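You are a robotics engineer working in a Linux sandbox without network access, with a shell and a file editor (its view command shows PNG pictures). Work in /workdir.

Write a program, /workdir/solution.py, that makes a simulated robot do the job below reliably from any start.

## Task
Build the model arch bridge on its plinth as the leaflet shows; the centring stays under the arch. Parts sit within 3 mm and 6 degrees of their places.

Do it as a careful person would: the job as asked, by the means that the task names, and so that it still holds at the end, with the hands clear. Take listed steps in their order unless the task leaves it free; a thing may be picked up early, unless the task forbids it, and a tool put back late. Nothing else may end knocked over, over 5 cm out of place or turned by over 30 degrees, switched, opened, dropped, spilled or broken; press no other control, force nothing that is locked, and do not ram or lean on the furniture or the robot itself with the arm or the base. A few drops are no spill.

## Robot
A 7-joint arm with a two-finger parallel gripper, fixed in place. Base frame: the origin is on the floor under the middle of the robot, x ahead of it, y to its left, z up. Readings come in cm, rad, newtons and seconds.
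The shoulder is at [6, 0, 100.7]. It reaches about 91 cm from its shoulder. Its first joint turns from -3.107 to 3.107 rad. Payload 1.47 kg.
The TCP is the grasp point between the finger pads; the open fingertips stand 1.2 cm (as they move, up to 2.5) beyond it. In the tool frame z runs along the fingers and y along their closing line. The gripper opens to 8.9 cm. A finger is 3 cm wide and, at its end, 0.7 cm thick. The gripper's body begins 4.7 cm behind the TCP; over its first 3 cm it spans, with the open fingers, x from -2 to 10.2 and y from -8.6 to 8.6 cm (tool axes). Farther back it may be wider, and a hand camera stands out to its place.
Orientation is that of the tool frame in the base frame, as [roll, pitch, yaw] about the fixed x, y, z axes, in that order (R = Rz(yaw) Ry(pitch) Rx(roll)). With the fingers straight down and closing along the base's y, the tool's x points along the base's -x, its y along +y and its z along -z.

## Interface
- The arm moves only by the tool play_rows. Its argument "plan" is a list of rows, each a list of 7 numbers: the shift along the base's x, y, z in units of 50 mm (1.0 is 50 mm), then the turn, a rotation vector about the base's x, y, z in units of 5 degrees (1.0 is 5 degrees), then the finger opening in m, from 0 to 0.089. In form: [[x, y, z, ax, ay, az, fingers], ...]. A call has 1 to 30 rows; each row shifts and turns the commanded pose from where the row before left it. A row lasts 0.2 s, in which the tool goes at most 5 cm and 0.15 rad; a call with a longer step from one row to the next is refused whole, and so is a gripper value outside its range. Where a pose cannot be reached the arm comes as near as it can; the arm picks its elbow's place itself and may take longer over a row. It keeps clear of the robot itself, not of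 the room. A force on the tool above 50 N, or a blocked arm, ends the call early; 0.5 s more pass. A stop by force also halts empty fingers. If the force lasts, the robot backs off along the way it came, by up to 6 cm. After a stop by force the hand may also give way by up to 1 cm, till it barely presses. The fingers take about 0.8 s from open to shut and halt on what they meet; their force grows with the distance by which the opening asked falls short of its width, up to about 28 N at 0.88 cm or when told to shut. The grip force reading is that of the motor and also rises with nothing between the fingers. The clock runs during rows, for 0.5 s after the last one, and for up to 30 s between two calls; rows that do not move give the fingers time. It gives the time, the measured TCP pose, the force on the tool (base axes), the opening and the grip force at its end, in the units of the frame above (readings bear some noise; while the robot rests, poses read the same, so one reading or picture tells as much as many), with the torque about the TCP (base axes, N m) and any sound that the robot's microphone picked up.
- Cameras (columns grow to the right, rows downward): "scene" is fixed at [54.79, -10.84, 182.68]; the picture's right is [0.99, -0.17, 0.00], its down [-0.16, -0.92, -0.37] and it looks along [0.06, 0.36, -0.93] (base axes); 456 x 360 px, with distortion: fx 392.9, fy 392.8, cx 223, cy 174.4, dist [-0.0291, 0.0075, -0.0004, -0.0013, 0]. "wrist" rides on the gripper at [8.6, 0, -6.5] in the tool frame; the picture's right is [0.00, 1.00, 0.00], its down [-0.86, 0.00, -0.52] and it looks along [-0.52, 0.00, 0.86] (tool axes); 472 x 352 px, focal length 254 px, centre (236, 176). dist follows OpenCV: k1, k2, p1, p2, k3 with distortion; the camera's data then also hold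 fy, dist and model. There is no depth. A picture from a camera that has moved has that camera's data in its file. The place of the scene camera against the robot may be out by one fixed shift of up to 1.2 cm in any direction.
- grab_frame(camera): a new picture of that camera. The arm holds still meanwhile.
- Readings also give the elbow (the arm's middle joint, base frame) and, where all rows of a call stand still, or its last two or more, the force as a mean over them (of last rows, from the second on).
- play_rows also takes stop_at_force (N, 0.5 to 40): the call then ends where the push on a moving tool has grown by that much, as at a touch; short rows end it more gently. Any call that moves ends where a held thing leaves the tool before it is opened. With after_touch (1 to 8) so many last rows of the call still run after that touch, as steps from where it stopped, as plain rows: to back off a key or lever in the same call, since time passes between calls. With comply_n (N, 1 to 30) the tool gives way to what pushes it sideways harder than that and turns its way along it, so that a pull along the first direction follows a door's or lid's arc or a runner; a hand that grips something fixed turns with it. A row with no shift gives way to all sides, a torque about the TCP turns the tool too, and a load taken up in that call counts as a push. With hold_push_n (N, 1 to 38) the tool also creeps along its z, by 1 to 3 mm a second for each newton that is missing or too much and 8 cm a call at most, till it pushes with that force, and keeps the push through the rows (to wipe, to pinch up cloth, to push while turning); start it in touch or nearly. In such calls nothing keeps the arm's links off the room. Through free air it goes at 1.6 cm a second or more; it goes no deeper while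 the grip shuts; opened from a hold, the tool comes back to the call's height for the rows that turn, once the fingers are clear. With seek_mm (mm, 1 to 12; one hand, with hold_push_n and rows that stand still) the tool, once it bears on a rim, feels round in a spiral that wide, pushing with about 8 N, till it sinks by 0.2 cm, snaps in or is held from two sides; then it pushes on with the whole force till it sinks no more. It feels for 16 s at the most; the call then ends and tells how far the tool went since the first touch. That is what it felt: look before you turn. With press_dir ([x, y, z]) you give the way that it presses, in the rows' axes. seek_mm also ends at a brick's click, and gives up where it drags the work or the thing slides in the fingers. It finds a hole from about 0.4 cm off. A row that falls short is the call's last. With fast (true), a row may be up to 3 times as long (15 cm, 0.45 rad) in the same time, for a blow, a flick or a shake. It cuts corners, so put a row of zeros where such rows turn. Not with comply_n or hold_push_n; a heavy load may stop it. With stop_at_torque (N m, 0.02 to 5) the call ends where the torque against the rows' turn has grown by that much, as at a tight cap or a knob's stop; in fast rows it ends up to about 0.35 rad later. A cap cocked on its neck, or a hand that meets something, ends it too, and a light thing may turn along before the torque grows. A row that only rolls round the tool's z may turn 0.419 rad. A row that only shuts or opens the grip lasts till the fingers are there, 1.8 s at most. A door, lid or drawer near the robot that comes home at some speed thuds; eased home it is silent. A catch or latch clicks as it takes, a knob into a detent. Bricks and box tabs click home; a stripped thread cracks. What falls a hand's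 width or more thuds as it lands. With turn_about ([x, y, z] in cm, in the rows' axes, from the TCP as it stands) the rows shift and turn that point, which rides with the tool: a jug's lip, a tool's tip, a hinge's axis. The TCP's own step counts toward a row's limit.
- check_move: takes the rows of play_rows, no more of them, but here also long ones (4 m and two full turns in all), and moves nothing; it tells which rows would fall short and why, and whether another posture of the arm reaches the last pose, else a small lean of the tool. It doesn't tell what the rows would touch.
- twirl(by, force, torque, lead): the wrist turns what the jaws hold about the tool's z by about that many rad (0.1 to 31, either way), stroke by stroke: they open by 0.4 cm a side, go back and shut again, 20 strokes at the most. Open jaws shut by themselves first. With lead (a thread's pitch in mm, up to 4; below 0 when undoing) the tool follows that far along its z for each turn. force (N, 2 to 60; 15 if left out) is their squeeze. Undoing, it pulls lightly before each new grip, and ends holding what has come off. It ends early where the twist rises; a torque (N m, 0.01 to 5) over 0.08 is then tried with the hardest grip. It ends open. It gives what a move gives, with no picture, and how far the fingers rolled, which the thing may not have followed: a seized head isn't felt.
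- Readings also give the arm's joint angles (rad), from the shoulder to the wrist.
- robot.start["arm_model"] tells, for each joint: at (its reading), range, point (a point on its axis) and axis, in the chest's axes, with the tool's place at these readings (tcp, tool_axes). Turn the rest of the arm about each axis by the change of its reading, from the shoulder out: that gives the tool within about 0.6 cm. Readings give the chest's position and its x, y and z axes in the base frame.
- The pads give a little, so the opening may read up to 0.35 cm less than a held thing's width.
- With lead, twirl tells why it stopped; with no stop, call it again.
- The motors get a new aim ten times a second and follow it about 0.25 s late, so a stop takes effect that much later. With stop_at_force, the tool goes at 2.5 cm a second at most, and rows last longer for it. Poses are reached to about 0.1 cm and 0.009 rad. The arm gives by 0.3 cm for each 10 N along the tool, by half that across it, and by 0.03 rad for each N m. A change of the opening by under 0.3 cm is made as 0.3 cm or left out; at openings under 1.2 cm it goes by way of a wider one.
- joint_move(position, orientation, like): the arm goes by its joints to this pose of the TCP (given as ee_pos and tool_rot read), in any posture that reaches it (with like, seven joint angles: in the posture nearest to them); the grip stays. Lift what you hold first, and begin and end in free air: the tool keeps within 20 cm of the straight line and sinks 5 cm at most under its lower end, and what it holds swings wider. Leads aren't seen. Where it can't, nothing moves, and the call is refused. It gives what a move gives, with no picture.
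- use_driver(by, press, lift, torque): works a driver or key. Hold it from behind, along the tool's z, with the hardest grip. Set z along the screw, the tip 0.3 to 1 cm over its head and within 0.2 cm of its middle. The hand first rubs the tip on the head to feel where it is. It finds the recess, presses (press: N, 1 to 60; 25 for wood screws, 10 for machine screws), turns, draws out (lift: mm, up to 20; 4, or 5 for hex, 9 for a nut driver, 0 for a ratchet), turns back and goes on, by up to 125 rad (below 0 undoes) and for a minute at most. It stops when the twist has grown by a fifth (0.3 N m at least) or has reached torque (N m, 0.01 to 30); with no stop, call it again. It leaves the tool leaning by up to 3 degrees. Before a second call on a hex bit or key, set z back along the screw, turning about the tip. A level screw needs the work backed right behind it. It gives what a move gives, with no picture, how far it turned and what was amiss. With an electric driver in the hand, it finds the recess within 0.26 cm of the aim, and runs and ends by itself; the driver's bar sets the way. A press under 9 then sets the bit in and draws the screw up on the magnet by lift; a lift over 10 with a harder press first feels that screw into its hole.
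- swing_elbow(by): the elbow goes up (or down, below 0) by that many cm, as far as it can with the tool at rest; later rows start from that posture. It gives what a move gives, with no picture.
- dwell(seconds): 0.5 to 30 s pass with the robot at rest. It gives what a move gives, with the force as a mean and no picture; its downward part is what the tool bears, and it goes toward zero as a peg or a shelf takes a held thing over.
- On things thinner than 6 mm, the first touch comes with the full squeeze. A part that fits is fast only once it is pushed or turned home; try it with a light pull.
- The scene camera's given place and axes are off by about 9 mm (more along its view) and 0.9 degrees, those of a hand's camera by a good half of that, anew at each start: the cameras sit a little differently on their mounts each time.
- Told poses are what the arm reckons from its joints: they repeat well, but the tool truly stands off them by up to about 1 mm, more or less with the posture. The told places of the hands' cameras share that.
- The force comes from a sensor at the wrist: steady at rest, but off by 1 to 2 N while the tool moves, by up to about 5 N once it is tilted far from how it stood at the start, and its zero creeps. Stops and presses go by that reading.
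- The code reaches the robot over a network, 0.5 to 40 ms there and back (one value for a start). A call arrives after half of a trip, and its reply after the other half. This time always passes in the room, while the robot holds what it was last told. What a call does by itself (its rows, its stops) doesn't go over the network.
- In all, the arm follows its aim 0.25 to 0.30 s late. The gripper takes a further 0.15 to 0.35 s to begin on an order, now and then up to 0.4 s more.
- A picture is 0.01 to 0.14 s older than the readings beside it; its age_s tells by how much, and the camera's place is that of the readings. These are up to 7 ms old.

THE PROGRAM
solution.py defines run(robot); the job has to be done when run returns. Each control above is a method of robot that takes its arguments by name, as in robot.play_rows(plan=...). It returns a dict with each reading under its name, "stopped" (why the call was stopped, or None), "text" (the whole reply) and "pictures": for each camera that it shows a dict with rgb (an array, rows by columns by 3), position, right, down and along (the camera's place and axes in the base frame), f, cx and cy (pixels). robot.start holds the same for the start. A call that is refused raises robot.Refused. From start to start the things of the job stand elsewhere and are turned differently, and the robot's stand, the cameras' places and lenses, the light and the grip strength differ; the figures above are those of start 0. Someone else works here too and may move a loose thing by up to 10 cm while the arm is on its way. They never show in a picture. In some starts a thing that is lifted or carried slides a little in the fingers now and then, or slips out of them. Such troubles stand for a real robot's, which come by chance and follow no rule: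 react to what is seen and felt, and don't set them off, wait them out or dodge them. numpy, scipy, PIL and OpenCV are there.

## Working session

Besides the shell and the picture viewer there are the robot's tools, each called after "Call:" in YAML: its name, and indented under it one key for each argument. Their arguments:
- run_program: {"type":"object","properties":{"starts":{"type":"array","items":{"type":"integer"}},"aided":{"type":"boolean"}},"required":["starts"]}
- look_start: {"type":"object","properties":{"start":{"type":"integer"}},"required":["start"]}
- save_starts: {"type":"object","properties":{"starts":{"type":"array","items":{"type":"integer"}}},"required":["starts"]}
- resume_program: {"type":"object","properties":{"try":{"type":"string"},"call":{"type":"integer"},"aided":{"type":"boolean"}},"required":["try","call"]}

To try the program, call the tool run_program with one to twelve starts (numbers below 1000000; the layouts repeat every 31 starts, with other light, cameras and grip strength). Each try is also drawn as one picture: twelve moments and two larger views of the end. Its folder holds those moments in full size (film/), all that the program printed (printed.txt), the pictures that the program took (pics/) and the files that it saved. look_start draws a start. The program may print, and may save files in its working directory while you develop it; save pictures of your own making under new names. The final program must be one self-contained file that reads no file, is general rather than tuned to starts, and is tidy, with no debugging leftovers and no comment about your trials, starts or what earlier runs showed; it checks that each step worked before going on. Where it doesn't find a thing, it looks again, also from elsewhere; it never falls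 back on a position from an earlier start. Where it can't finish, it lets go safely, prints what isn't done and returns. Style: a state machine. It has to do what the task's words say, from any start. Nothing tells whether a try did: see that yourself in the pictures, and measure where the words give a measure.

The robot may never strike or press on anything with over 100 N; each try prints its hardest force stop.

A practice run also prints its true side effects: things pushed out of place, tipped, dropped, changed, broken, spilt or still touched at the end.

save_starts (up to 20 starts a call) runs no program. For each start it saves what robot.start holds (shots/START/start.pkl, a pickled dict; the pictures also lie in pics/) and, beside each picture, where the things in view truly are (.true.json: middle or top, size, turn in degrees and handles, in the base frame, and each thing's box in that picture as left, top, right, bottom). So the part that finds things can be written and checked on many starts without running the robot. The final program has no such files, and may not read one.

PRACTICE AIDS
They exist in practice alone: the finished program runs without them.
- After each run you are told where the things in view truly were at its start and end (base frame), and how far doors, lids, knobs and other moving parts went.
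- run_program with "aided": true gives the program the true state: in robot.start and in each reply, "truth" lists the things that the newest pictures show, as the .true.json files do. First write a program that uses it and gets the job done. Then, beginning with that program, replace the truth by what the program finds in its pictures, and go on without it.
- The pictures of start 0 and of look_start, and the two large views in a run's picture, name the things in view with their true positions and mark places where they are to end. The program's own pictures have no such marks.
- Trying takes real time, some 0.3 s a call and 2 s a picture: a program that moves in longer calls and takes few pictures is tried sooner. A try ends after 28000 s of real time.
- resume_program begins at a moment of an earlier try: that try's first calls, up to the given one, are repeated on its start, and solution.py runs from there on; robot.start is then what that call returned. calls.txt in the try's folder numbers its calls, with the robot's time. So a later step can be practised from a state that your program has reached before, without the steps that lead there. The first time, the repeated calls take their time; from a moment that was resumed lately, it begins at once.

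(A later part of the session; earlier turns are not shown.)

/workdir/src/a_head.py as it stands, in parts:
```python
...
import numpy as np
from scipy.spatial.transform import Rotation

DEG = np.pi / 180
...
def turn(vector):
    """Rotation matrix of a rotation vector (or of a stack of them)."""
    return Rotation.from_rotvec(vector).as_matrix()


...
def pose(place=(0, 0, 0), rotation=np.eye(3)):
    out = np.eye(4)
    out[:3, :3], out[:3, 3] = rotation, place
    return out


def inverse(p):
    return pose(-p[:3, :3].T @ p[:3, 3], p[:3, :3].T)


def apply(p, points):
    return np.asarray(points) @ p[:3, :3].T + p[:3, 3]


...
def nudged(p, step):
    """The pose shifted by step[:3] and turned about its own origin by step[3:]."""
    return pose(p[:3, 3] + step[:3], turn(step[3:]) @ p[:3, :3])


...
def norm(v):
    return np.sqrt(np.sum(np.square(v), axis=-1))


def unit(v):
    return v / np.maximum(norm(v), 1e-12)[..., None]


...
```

View /workdir/v/a.png

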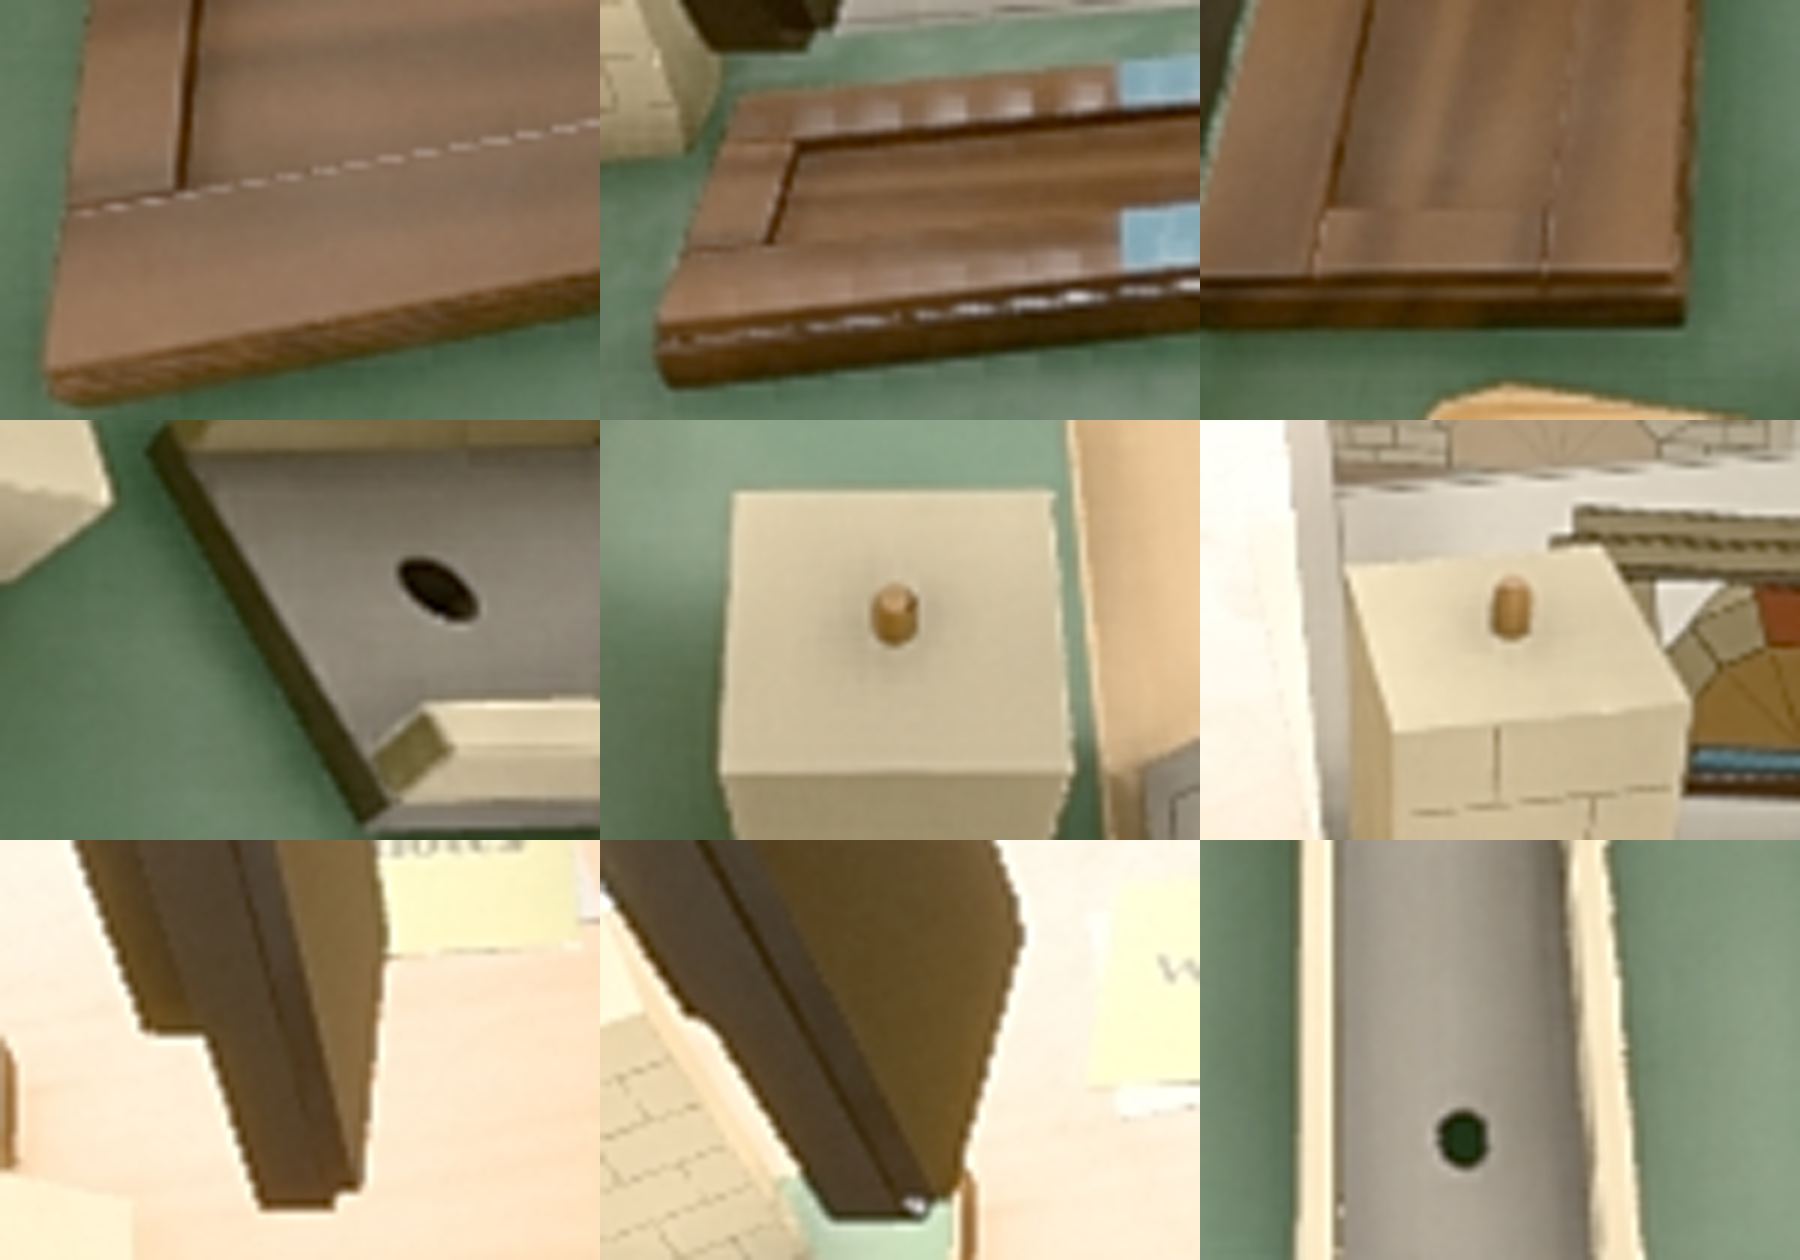

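```bash
cd /workdir && cat > src/c_shape.py <<'E'

# ---------------------------------------------------------------- shapes

class Solid:
    """A convex body: its corners, and its faces as outward normals with offsets."""

    def __init__(self, corners):
        self.corners = np.array(corners, float)
        faces = np.unique(ConvexHull(self.corners).equations.round(6), axis=0)
        self.normals, self.offsets = faces[:, :3], faces[:, 3]
        self.middle = self.corners.mean(0)
        self.radius = norm(self.corners - self.middle).max()

    def distance(self, points):
        """How far the points lie outside (never overrated); below zero inside."""
        return np.max(points @ self.normals.T + self.offsets, axis=-1)

    def hides(self, eye, points, margin=0.0):
        """Whether the body, grown by the margin, lies between the eye and each point."""
        outside = self.normals @ eye + self.offsets - margin
        rate = (points - eye) @ self.normals.T
        rate = np.where(np.abs(rate) < 1e-9, 1e-9, rate)
        cut = -outside / rate
        return np.max(np.where(rate < 0, cut, 0), axis=-1) < np.min(np.where(rate > 0, cut, 1), axis=-1)


def box(xs, ys, zs):
    return Solid([(x, y, z) for x in xs for y in ys for z in zs])


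def slab(outline, half):
    """The convex outline in the x-z plane, drawn out to y = +-half."""
    return Solid([(x, y, z) for x, z in outline for y in (-half, half)])


def slab_edges(outline, half):
    """Edges (start, end, face normal, face normal, face width, face width) of an anticlockwise outline drawn out."""
    points = np.array([(x, 0.0, z) for x, z in outline])
    sides = np.roll(points, -1, 0) - points
    normals, lengths = unit(np.cross(sides, Y)), norm(sides)
    edges = []
    for i, point in enumerate(points):
        for side in (-Y, Y):
            edges.append((point + half * side, point + sides[i] + half * side, normals[i], side, 2 * half, 3.0))
        edges.append((point - half * Y, point + half * Y, normals[i - 1], normals[i], lengths[i - 1], lengths[i]))
    return edges


def box_edges(xs, ys, zs):
    middle = Y * np.mean(ys)
    outline = [(xs[0], zs[0]), (xs[1], zs[0]), (xs[1], zs[1]), (xs[0], zs[1])]
    edges = slab_edges(outline, (ys[1] - ys[0]) / 2)
    sizes = np.array([xs[1] - xs[0], ys[1] - ys[0], zs[1] - zs[0]])
    return [(a + middle, b + middle, m, n, np.abs(n) @ sizes, np.abs(m) @ sizes) for a, b, m, n, _, _ in edges]


def drawn_edges(points, normal=Z, width=9.0):
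    """The closed border of a patch that lies flat on a face."""
    points = np.array(points, float)
    return [(a, b, normal, normal, width, width) for a, b in zip(points, np.roll(points, -1, 0))]


def ring(x, z, radius, count=10):
    return [(x + radius * np.cos(a), radius * np.sin(a), z) for a in np.arange(count) * 2 * np.pi / count]


class Shape:
    """What a thing looks like (its edges) and the room that it takes (convex solids)."""

    def __init__(self, name, solids, edges):
        self.name, self.solids = name, solids
        self.starts, self.ends, self.normal_a, self.normal_b, self.width_a, self.width_b = (
            np.array(column, float) for column in zip(*edges))
        self.corners = np.vstack([s.corners for s in solids])
        self.middle = (self.corners.min(0) + self.corners.max(0)) / 2
        self.radius = norm(self.corners - self.middle).max()
        self._samples = {}

    def samples(self, spacing):
        """Points along the edges, their directions, and the edge that each lies on."""
        spacing = 0.1 * 1.3 ** round(np.log(spacing / 0.1) / np.log(1.3))
        if spacing not in self._samples:
            counts = np.maximum(np.round(norm(self.ends - self.starts) / spacing).astype(int) - 1, 1)
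            edge = np.repeat(np.arange(len(counts)), counts)
            part = np.concatenate([np.arange(1, n + 1) / (n + 1) for n in counts])[:, None]
            along = (self.ends - self.starts)[edge]
            self._samples[spacing] = self.starts[edge] + part * along, unit(along), edge
        return self._samples[spacing]


class Thing:
    """A shape at a pose in the base frame."""

    def __init__(self, shape, at):
        self.shape, self.at = shape, at

    @property
    def middle(self):
        return apply(self.at, self.shape.middle)

    def hides(self, eye, points, margin=0.0):
        back = inverse(self.at)
        eye, points = apply(back, eye), apply(back, points)
        hidden = np.zeros(points.shape[:-1], bool)
        ray = unit(points - eye)
        near = norm(np.cross(self.shape.middle - eye, ray)) < self.shape.radius + 2 * max(margin, 0)
        if near.any():
            hidden[near] = np.any([solid.hides(eye, points[near], margin) for solid in self.shape.solids], axis=0)
        return hidden

    def distance(self, points):
        local = apply(inverse(self.at), points)
        return np.min([solid.distance(local) for solid in self.shape.solids], axis=0)

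E
sed -i 's/^from scipy.spatial.transform import Rotation/from scipy.spatial import ConvexHull\nfrom scipy.spatial.transform import Rotation/' src/a_head.py
cat > geo.py <<'E'
import pickle,time,sys
exec(open('src/a_head.py').read()+open('src/c_shape.py').read())
from scipy.optimize import least_squares
np.set_printoptions(precision=3,suppress=True,linewidth=150)
CAM=pose((8.6,0,-6.5),np.array([[0,1,0],[-0.8556,0,-0.5178],[-0.5178,0,0.8556]]).T)
S=pickle.load(open('data/geo1.pkl','rb'))
for s in S[:3]:
    p=s['pic'];print((inverse(s['tool'])@pose(p['position'],np.array([p['right'],p['down'],p['along']]).T))[:3].ravel())
def mk(G):
    g=lambda k:G[k]
    def stone(p): return [(-g(p+'b'),0),(g(p+'b'),0),(g(p+'t'),g(p+'h')),(-g(p+'t'),g(p+'h'))]
    sh={}
    for n,p in(('stone','s'),('key','k')): sh[n]=Shape(n,[slab(stone(p),g(p+'w'))],slab_edges(stone(p),g(p+'w')))
    o=[(-3.5,0),(g('px'),0),(g('px'),g('ph')),(g('pc'),g('ph')),(g('pc'),g('pz2')),(g('px1'),g('pz1')),(-3.5,g('pz0'))]
    if 'px1' not in FREE: o=o[:5]+o[6:]
    sh['pier']=Shape('pier',[box((g('pc'),g('px')),(-g('pw'),g('pw')),(0,g('ph'))),slab([o[0],(g('pc'),0)]+o[4:],g('pw'))],slab_edges(o,g('pw')))
    h=[(g('c0'),0),(g('c1'),g('cz1')),(g('c2'),g('cz2')),(g('c3'),g('cz3'))];o=h+[(-x,z) for x,z in h[::-1]]
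    sh['cen']=Shape('cen',[slab(o,g('cw'))],slab_edges(o,g('cw')))
    deck=((-g('rl'),g('rl')),(-g('rw'),g('rw')),(0,g('rd')))
    par=[((-g('rl2'),g('rl2')),tuple(sorted((s*g('ri'),s*g('ro')))),(g('rd'),g('rh'))) for s in(-1,1)]
    sh['road']=Shape('road',[box(*b) for b in [deck]+par],sum([box_edges(*b) for b in [deck]+par],[])+sum([drawn_edges(ring(s*g('rx'),g('rd'),g('rr'))) for s in(-1,1)],[]))
    base=((-g('bl'),g('bl')),(-g('bw'),g('bw')),(0,g('bh')))
    e=box_edges(*base)
    for s in(-1,1):
        e+=drawn_edges([(-g('wl'),s*g('wi'),1.7),(g('wl'),s*g('wi'),1.7),(g('wl'),s*g('wo'),1.7),(-g('wl'),s*g('wo'),1.7)])
    fl=g('fl');pl=g('kl');pw=g('kw2')
    for s in (-1,1):
        e+=[((s*pl,-pw,1.7),(s*pl,pw,1.7),-s*X,-s*X,0.5,9),((s*pl,-pw,fl),(s*pl,pw,fl),-s*X,-s*X,0.5,9)]
        for a,b in((-pl,-7),(7,pl)): e+=[((a,s*pw,1.7),(b,s*pw,1.7),-s*Y,-s*Y,0.5,9),((a,s*pw,fl),(b,s*pw,fl),-s*Y,-s*Y,0.5,9)]
    sh['plinth']=Shape('plinth',[box(base[0],base[1],(0,1.1))]+[box(base[0],(s*2.4,s*4.9),(0,1.69)) for s in (-1,1)],e)
    return sh
G=dict(sb=1.56,st=2.14,sh=2.74,sw=2.2,kb=1.56,kt=2.245,kh=3.23,kw=2.2,px=3.5,ph=9.6,pc=-0.5,pz2=4.45,pz0=2.75,px1=-1.1,pz1=4.15,pw=2.2,c0=6.45,c1=6.45,cz1=2.73,c2=4.38,cz2=5.03,c3=1.55,cz3=6.29,cw=2.2,
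 rl=13.5,rw=2.2,rd=0.7,rl2=13.4,ri=1.8,ro=2.2,rh=1.9,rx=11.5,rr=0.4,bl=15.5,bw=5,bh=1.7,wl=6,wi=2.3,wo=4.9,fl=1.2,kl=13.6,kw2=2.3)
FREE=[k for k in G if k not in('px1','pz1')]
if len(sys.argv)>1: FREE=list(G)
def P(x,y,z,yaw): return pose((x,y,z),turn(Z*yaw*DEG))
objs=[('plinth',P(61,-.5,81.5,-90)),('pier',P(68.3,19.9,81.5,-90)),('pier',P(68.4,-26.8,81.5,-70)),('cen',P(58,25.1,81.5,-101)),('stone',P(45.5,28,81.5,-17)),('stone',P(50.2,17.3,81.5,-12)),('stone',P(55.8,-33.9,81.5,0)),('key',P(57.5,-21.2,81.5,-74)),('road',P(48,-.5,81.5,-89))]
V=S[:27]
for s in V:
    im=cv2.GaussianBlur(s['pic']['rgb'].astype('float32'),(0,0),0.7); s['gx']=cv2.Scharr(im,-1,1,0)/32; s['gy']=cv2.Scharr(im,-1,0,1)/32
    p=s['pic'];s['cam']=pose(p['position'],np.array([p['right'],p['down'],p['along']]).T)
def unpack(x):
    g=dict(G);g.update(zip(FREE,x[:len(FREE)]));x=x[len(FREE):]
    m=nudged(np.eye(4),x[:6]);f=x[6:9];x=x[9:]
    ps=[nudged(o[1],x[6*i:6*i+6]) for i,o in enumerate(objs)];x=x[6*len(objs):]
    cs=[nudged(s['cam']@m,x[6*i:6*i+6]) for i,s in enumerate(V)]
    return g,ps,cs,f,x
def proj(c,P,f):
    q=apply(inverse(c),P);return q[:,:2]/q[:,2:]*(254+f[0])+[236+f[1],176+f[2]],q[:,2]
x=np.r_[[G[k] for k in FREE],np.zeros(9+6*len(objs)+6*len(V))]
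fing=Thing(Shape('f',[box((-1.6,1.6),(s*4.3,s*6.3),(-6,1.3)) for s in(-1,1)],box_edges((0,1),(0,1),(0,1))),np.eye(4))
for it,rng in enumerate((10,7,4,3,2,2,1.5)):
    g,ps,cs,f,_=unpack(x);sh=mk(g);things=[Thing(sh[o[0]],p) for o,p in zip(objs,ps)]
    M=[];ims=[]
    for vi,(s,c) in enumerate(zip(V,cs)):
        fing.at=s['tool'];eye=c[:3,3];im=cv2.resize(s['pic']['rgb'][:,:,::-1],None,fx=3,fy=3,interpolation=cv2.INTER_CUBIC)
        for ti,t in enumerate(things):
            d=norm(t.middle-eye)
            if d>38: continue
            pts,tan,e=t.shape.samples(d/254*5);W=apply(t.at,pts);u,z=proj(c,W,f)
            v=unit(apply(inverse(t.at),eye)-pts);fa=np.sum(t.shape.normal_a[e]*v,1);fb=np.sum(t.shape.normal_b[e]*v,1)
            wa=fa*t.shape.width_a[e]*254/d;wb=fb*t.shape.width_b[e]*254/d
            ok=(z>3)&(u>12).all(1)&(u<[460,340]).all(1)&(np.maximum(fa,fb)>0)&~((wa>0)&(wa<2.5))&~((wb>0)&(wb<2.5))
            for o in things: ok&=~o.hides(eye,W,-0.02 if o is t else 0.2)
            ok&=~fing.hides(eye,W,0.3)
            if not ok.any(): continue
            u2=proj(c,W+0.01*tan@t.at[:3,:3].T,f)[0];tt=unit(u2-u)[ok];n=tt[:,::-1]*[1,-1];u=u[ok]
            off=np.arange(-rng,rng+.01,.25);grid=(u[:,None,None]+off[None,:,None,None]*n[:,None,None]+np.array([-1.5,0,1.5])[:,None]*tt[:,None,None]).astype('float32').reshape(len(u),-1,2)
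            r=cv2.remap(s['gx'],grid,None,cv2.INTER_CUBIC)*n[:,None,:1]+cv2.remap(s['gy'],grid,None,cv2.INTER_CUBIC)*n[:,None,1:]
            r=norm(r.reshape(len(u),-1,3,3).mean(2));k=np.argmax((r*np.exp(-.5*(off/rng)**2))[:,1:-1]*((r[:,1:-1]>=r[:,2:])&(r[:,1:-1]>=r[:,:-2])),1)+1;i=np.arange(len(u))
            a,b,cc=r[i,k-1],r[i,k],r[i,k+1];good=(b>4)&(b>=a)&(b>=cc);dd=off[k]+.25*np.clip(.5*(a-cc)/(a-2*b+cc-1e-9),-1,1)
            fr=np.sum((pts-t.shape.starts[e])*tan,1)/norm(t.shape.ends-t.shape.starts)[e]
            tg=u+dd[:,None]*n
            M.append((vi,ti,e[ok][good],fr[ok][good],tg[good],n[good],np.minimum(b[good]/15,1)))
            for p_,q_ in zip(u[good],tg[good]): cv2.circle(im,tuple((p_*3+1).round().astype(int)),1,(0,0,255),-1)
        ims.append(im)
    def res(x):
        g,ps,cs,f,dv=unpack(x);key=tuple(x[:len(FREE)])
        if key not in cache: cache[key]=mk(g)
        sh=cache[key];out=[]
        for vi,ti,e,fr,tg,n,w in M:
            S_=sh[objs[ti][0]];u,_=proj(cs[vi],apply(ps[ti],S_.starts[e]+fr[:,None]*(S_.ends-S_.starts)[e]),f)
            out.append(np.sum((u-tg)*n,1)*w)
        pr=[(x[:len(FREE)]-[G[k] for k in FREE])*0.5,(dv.reshape(-1,6)/[.05,.05,.05,.002,.002,.002]).ravel()*2,f*0.1]
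        return np.concatenate(out),np.concatenate(pr)
    cache={}
    r0,p0=res(x);J=np.array([(np.concatenate(res(x+1e-4*d))-np.r_[r0,p0])/1e-4 for d in np.eye(len(x))]).T
    dx=np.zeros(len(x));fix=np.zeros(len(x));
    if it<3: fix[:len(FREE)]=1e7; fix[len(FREE)+6:len(FREE)+9]=1e7
    for _ in range(6):
        r=np.r_[r0,p0]+J@dx;w=1/(1+(r/(rng/5))**2);w[len(r0):]=1
        dx-=np.linalg.solve(J.T@(J*w[:,None])+np.diag(fix+1e-3),J.T@(w*r)+fix*dx)
    x+=dx;print(it,len(r0),np.median(np.abs(res(x)[0])),flush=True)
g,ps,cs,f,dv=unpack(x)
print({k:round(float(v),3) for k,v in g.items()});print('mount',x[len(FREE):][:6],'f',f)
for o,p in zip(objs,ps): print(o[0],p[:3,3],Rotation.from_matrix(p[:3,:3]).as_euler('xyz',degrees=True))
print('view dev',dv.reshape(-1,6).std(0))
for i,im in enumerate(ims): cv2.imwrite(f'v/g{i}.png',im)
pickle.dump((x,FREE,cs,ps),open('data/geofit.pkl','wb'))
E
time python3 geo.py
```

```text
[ 0.001 -0.855 -0.519  8.614  1.     0.001  0.001 -0.034 -0.001 -0.519  0.855 -6.48 ]
[ 0.    -0.855 -0.519  8.644  1.    -0.001  0.002 -0.019 -0.002 -0.519  0.855 -6.48 ]
[-0.    -0.856 -0.516  8.617  1.    -0.001  0.001  0.008 -0.001 -0.516  0.856 -6.477]
0 6075 0.8136291574664929
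1 5986 0.6038293910797072
2 5792 0.4583492829205832
3 5796 0.18311322567170962
4 5044 0.14696855679389692
5 4596 0.1387100042969604
6 4439 0.1331315840917778
{'sb': 1.572, 'st': 2.146, 'sh': 2.667, 'sw': 2.201, 'kb': 1.554, 'kt': 2.232, 'kh': 3.178, 'kw': 2.18, 'px': 3.496, 'ph': 9.747, 'pc': -0.589, 'pz2': 4.405, 'pz0': 2.809, 'px1': -1.1, 'pz1': 4.15, 'pw': 2.199, 'c0': 6.46, 'c1': 6.462, 'cz1': 2.783, 'c2': 4.248, 'cz2': 5.187, 'c3': 1.543, 'cz3': 6.329, 'cw': 2.194, 'rl': 13.491, 'rw': 1.935, 'rd': 0.719, 'rl2': 13.506, 'ri': 1.966, 'ro': 1.932, 'rh': 1.884, 'rx': 11.551, 'rr': 0.402, 'bl': 15.284, 'bw': 4.765, 'bh': 1.637, 'wl': 6.033, 'wi': 2.403, 'wo': 4.696, 'fl': 1.241, 'kl': 13.533, 'kw2': 2.273}
mount [ 0.355  0.117  0.263  0.    -0.01   0.008] f [-0.074 -0.444 -0.878]
plinth [61.229 -0.372 81.673] [  0.38    0.129 -89.792]
pier [68.462 20.083 81.774] [  0.157   0.06  -90.242]
pier [ 68.65  -26.712  81.784] [  0.134  -0.208 -70.177]
cen [58.152 25.271 81.728] [   0.471    0.571 -101.016]
stone [45.62  28.13  81.662] [ -0.057   0.181 -16.468]
stone [50.378 17.437 81.687] [ -0.074  -0.404 -11.464]
stone [ 56.086 -33.862  81.728] [-0.304 -0.354  0.553]
key [ 57.724 -21.124  81.66 ] [ -0.286   0.294 -74.157]
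road [47.976 -0.4   81.568] [  0.019   0.06  -88.859]
view dev [0.009 0.007 0.012 0.    0.001 0.   ]
real	0m14.001s
user	0m14.771s
sys	0m0.824s
```

```bash
cd /workdir && python3 - <<'E'
s=open('geo.py').read()
s=s.replace("    e=box_edges(*base)\n","    e=[k for k in box_edges(*base) if k[0][2]<0.1 and k[1][2]<0.1]+drawn_edges([(-g('tl'),-g('tw'),1.7),(g('tl'),-g('tw'),1.7),(g('tl'),g('tw'),1.7),(-g('tl'),g('tw'),1.7)])\n")
s=s.replace("bl=15.5,bw=5,bh=1.7,wl=6,wi=2.3,wo=4.9","bl=15.5,bw=5,bh=1.2,tl=15.3,tw=4.8,wl=6,wi=2.35,wo=4.7")
s=s.replace("[box(base[0],base[1],(0,1.1))]+[box(base[0],(s*2.4,s*4.9),(0,1.69)) for s in (-1,1)]","[box(base[0],base[1],(0,1.1))]+[box((-15.2,15.2),(s*2.4,s*4.7),(0,1.69)) for s in (-1,1)]")
s=s.replace("fing=Thing","x[len(FREE):][:6]=[0.355,0.117,0.263,0,-0.01,0.008]\nfor i in range(len(objs)): x[len(FREE)+9+6*i:][:3]=[.2,.12,.17]\nfing=Thing")
s=s.replace("(10,7,4,3,2,2,1.5)","(3,3,3,2.5,2,2,1.5,1.5)").replace("if it<3","if it<1").replace(".ravel()*2,f*0.1",".ravel()*0.7,f*0.1")
s=s.replace("rw=2.2,rd=0.7,rl2=13.4,ri=1.8,ro=2.2","rw=2.2,rd=0.7,rl2=13.5,ri=1.7,ro=2.2")
open('geo.py','w').write(s)
E
python3 geo.py | tail -n +11; python3 - <<'E'
import cv2,numpy as np
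a=[cv2.imread(f'v/g{i}.png')[::-1,::-1] for i in (14,20,11,19)]
a=[a[0][350:1050,350:1250],a[1][50:750,0:900],a[2][300:1000,400:1300],a[3][200:900,400:1300]]
cv2.imwrite('v/a.png',np.vstack([np.hstack(a[:2]),np.hstack(a[2:])]))
E
```

```text
7 6992 0.13430892354777155
{'sb': 1.57, 'st': 2.148, 'sh': 2.667, 'sw': 2.199, 'kb': 1.552, 'kt': 2.233, 'kh': 3.187, 'kw': 2.193, 'px': 3.502, 'ph': 9.759, 'pc': -0.583, 'pz2': 4.403, 'pz0': 2.803, 'px1': -1.1, 'pz1': 4.15, 'pw': 2.2, 'c0': 6.446, 'c1': 6.48, 'cz1': 2.75, 'c2': 4.271, 'cz2': 5.194, 'c3': 1.494, 'cz3': 6.362, 'cw': 2.196, 'rl': 13.502, 'rw': 2.183, 'rd': 0.712, 'rl2': 13.537, 'ri': 1.748, 'ro': 2.17, 'rh': 1.848, 'rx': 11.553, 'rr': 0.341, 'bl': 15.457, 'bw': 4.969, 'bh': 1.2, 'tl': 15.282, 'tw': 4.738, 'wl': 6.043, 'wi': 2.409, 'wo': 4.713, 'fl': 1.237, 'kl': 13.581, 'kw2': 2.284}
mount [ 0.351  0.123  0.267 -0.001 -0.01   0.008] f [-0.444 -0.665 -0.501]
plinth [61.225 -0.371 81.65 ] [  0.175   0.181 -89.792]
pier [68.462 20.094 81.78 ] [  0.174   0.123 -90.269]
pier [ 68.658 -26.722  81.769] [  0.145  -0.169 -70.248]
cen [58.155 25.263 81.727] [   0.667    0.345 -101.064]
stone [45.615 28.127 81.673] [ -0.047   0.118 -16.516]
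stone [50.363 17.435 81.682] [  0.048  -0.36  -11.551]
stone [ 56.078 -33.876  81.701] [-0.294 -0.337  0.552]
key [ 57.727 -21.129  81.642] [ -0.181   0.285 -74.118]
road [48.183 -0.4   81.57 ] [ -0.301   0.069 -88.899]
view dev [0.011 0.017 0.032 0.001 0.001 0.001]
```

View /workdir/v/a.png

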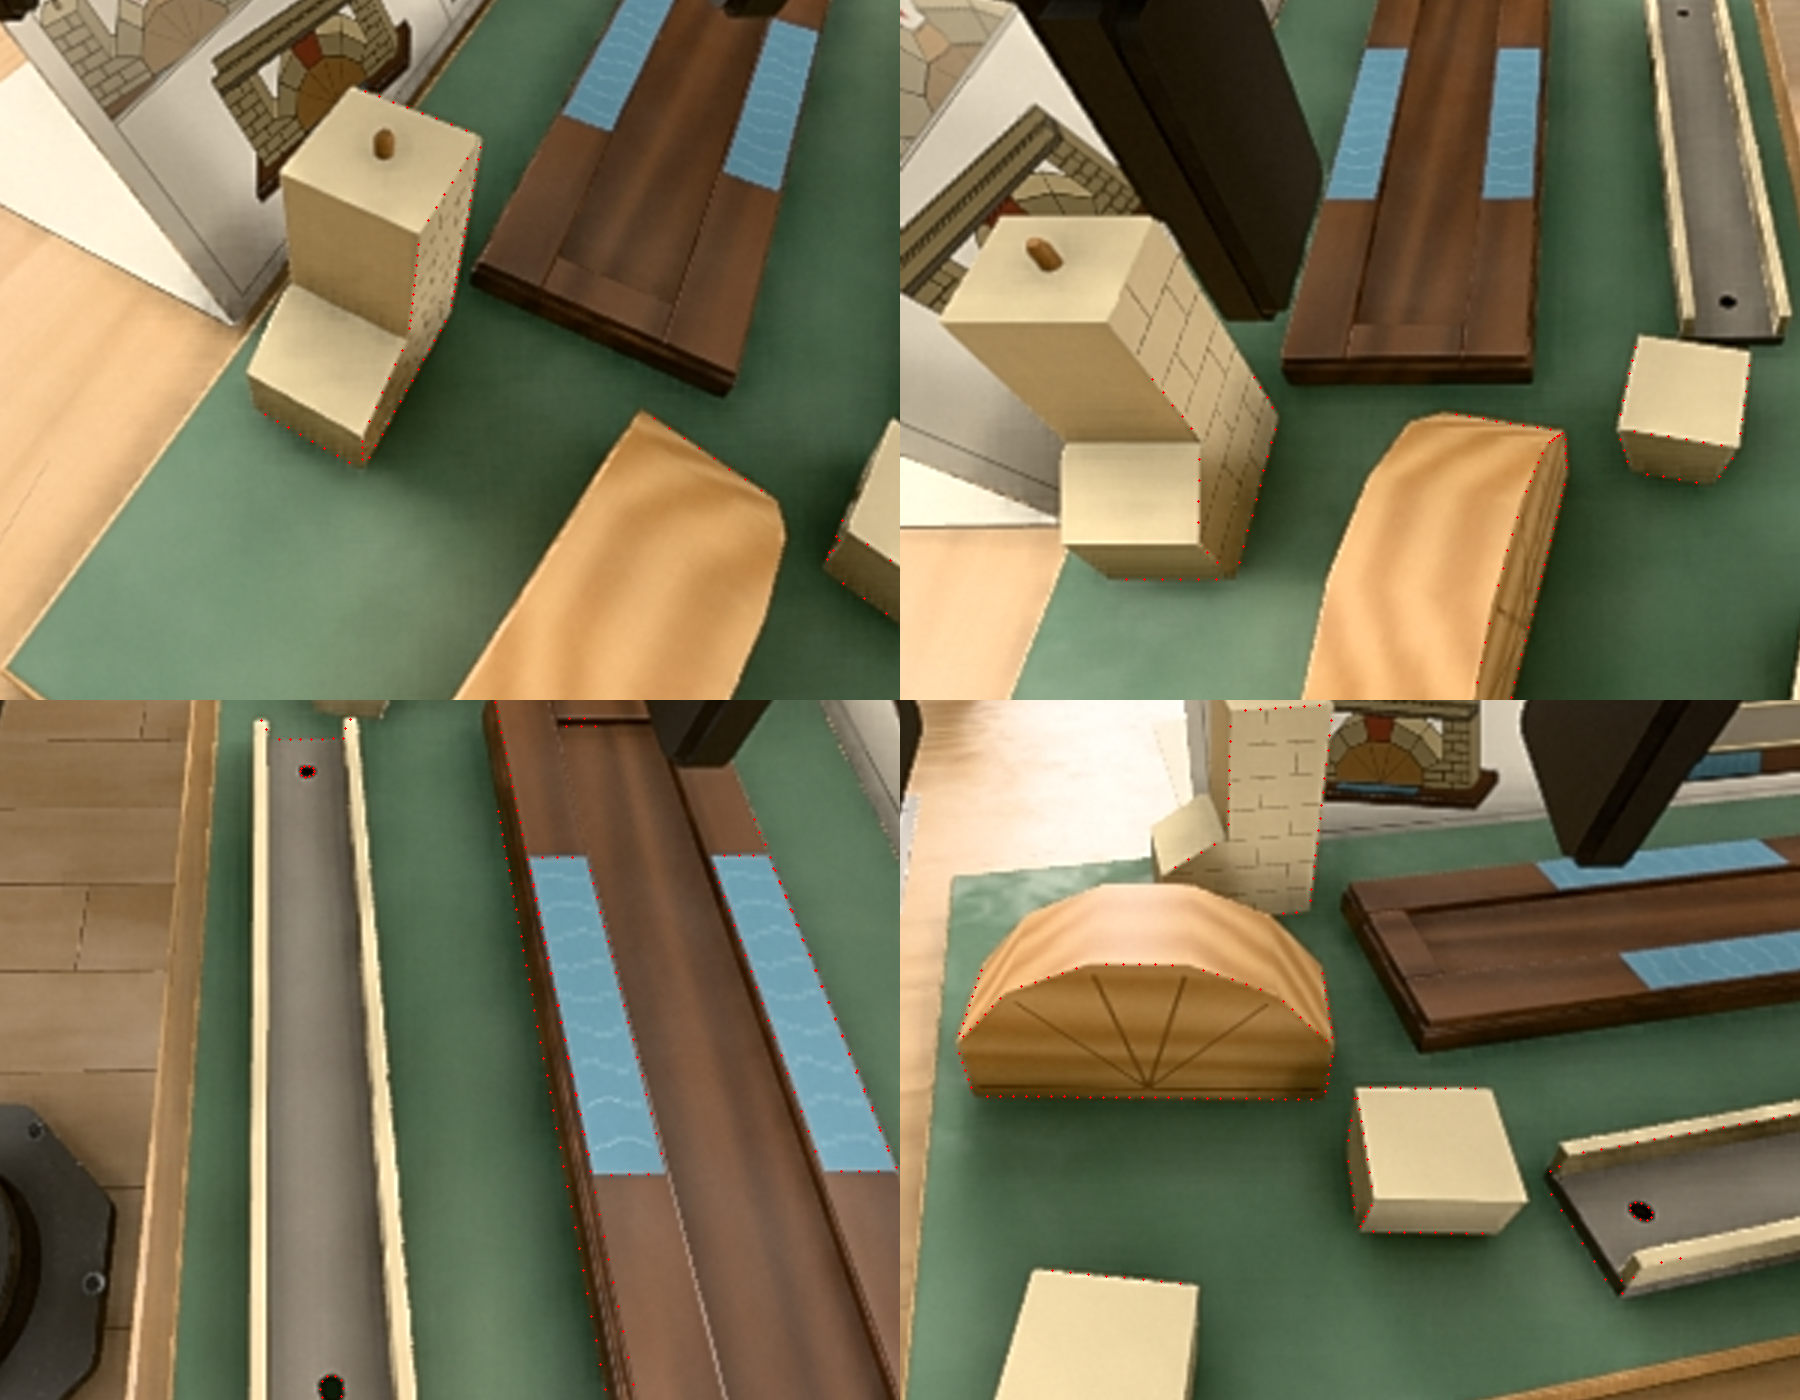

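```bash
cd /workdir && sed -i 's/unit(np.cross(sides, Y))/unit(np.cross(Y, sides))/' src/c_shape.py && sed -i "s/ph=9.6,pc=-0.5,pz2=4.45,pz0=2.75,px1=-1.1,pz1=4.15/ph=9.75,pc=-0.55,pz2=4.3,pz0=2.8,px1=-1.1,pz1=4.2/" geo.py && python3 geo.py 1 | tail -n +11; python3 - <<'E'
import cv2,numpy as np
a=[cv2.imread(f'v/g{i}.png')[::-1,::-1] for i in (14,20,17,19)]
a=[a[0][400:900,500:1000],a[1][200:700,0:500],a[2][300:800,500:1000],a[3][200:700,400:900]]
cv2.imwrite('v/a.png',np.vstack([np.hstack(a[:2]),np.hstack(a[2:])]))
E
```

```text
7 9424 0.13104827705159186
{'sb': 1.573, 'st': 2.143, 'sh': 2.673, 'sw': 2.21, 'kb': 1.544, 'kt': 2.236, 'kh': 3.193, 'kw': 2.203, 'px': 3.52, 'ph': 9.754, 'pc': -0.567, 'pz2': 4.146, 'pz0': 2.749, 'px1': -1.055, 'pz1': 4.165, 'pw': 2.19, 'c0': 6.442, 'c1': 6.479, 'cz1': 2.76, 'c2': 4.431, 'cz2': 5.023, 'c3': 1.713, 'cz3': 6.318, 'cw': 2.198, 'rl': 13.477, 'rw': 2.21, 'rd': 0.72, 'rl2': 13.516, 'ri': 1.709, 'ro': 2.215, 'rh': 1.85, 'rx': 11.537, 'rr': 0.342, 'bl': 15.455, 'bw': 4.971, 'bh': 1.2, 'tl': 15.281, 'tw': 4.736, 'wl': 6.043, 'wi': 2.409, 'wo': 4.712, 'fl': 1.238, 'kl': 13.587, 'kw2': 2.283}
mount [ 0.351  0.118  0.254 -0.001 -0.01   0.008] f [-0.361 -0.616 -0.735]
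plinth [61.226 -0.373 81.658] [  0.206   0.175 -89.802]
pier [68.45  20.105 81.794] [  0.233   0.097 -90.25 ]
pier [ 68.646 -26.724  81.763] [  0.123  -0.248 -70.34 ]
cen [58.141 25.258 81.726] [   0.225    0.123 -101.04 ]
stone [45.614 28.132 81.689] [  0.085   0.006 -16.6  ]
stone [50.351 17.43  81.711] [  0.102  -0.147 -11.486]
stone [ 56.071 -33.881  81.694] [-0.284 -0.248  0.413]
key [ 57.739 -21.14   81.637] [ -0.039  -0.21  -74.159]
road [48.183 -0.394 81.623] [  0.09    0.059 -88.892]
view dev [0.014 0.016 0.033 0.001 0.001 0.   ]
```

View /workdir/v/a.png

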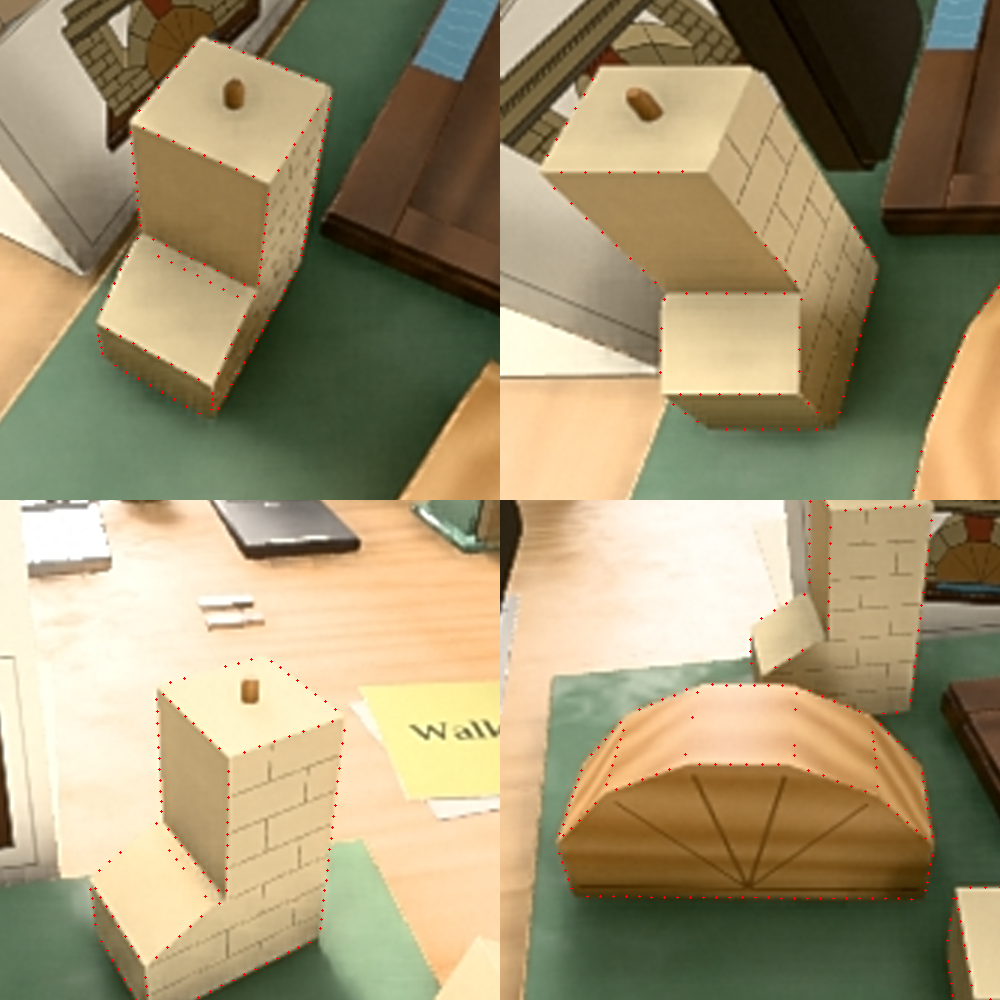

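```bash
cd /workdir
cat > fing.py <<'E'
import pickle,time,sys
exec(open('src/a_head.py').read()+open('src/c_shape.py').read())
from scipy.optimize import least_squares
np.set_printoptions(precision=3,suppress=True,linewidth=150)
CAM=pose((8.6,0,-6.5),np.array([[0,1,0],[-0.8556,0,-0.5178],[-0.5178,0,0.8556]]).T)
S=pickle.load(open('data/geo1.pkl','rb'))[27:35]
m=nudged(np.eye(4),np.array([0.351,0.118,0.254,-0.001,-0.01,0.008]));f=[-0.361,-0.616,-0.735]
C=CAM@m;print(C)
def proj(c,P):
    q=apply(inverse(c),P);return q[:,:2]/q[:,2:]*(254+f[0])+[236+f[1],176+f[2]]
tip=lambda g:1.2+np.sqrt(5.5**2-(g/2-.8985)**2)-4.204
ims=[]
for s in (S[0],S[4]):
    g=s['g'];im=cv2.resize((255*(s['pic']['rgb'][:,:,::-1]/255)**.6).astype('uint8'),None,fx=4,fy=4,interpolation=cv2.INTER_CUBIC)
    for sg in(-1,1):
        for a,b,*_ in box_edges((-1.5,1.5),sorted((sg*g/2,sg*(g/2+.7))),(tip(g)-5,tip(g))):
            u=proj(C,np.array([a,b]))*4+1.5
            cv2.line(im,tuple((u[0]*16).astype(int)),tuple((u[1]*16).astype(int)),(0,0,255),1,cv2.LINE_AA,4)
    ims.append(im[800:1408,:])
cv2.imwrite('v/a.png',np.vstack(ims)[::-1,::-1])
E
python3 fing.py
```

```text
[[-0.012 -0.855 -0.519  8.368]
 [ 1.    -0.008 -0.01   0.351]
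 [ 0.004 -0.519  0.855 -6.344]
 [ 0.     0.     0.     1.   ]]
```

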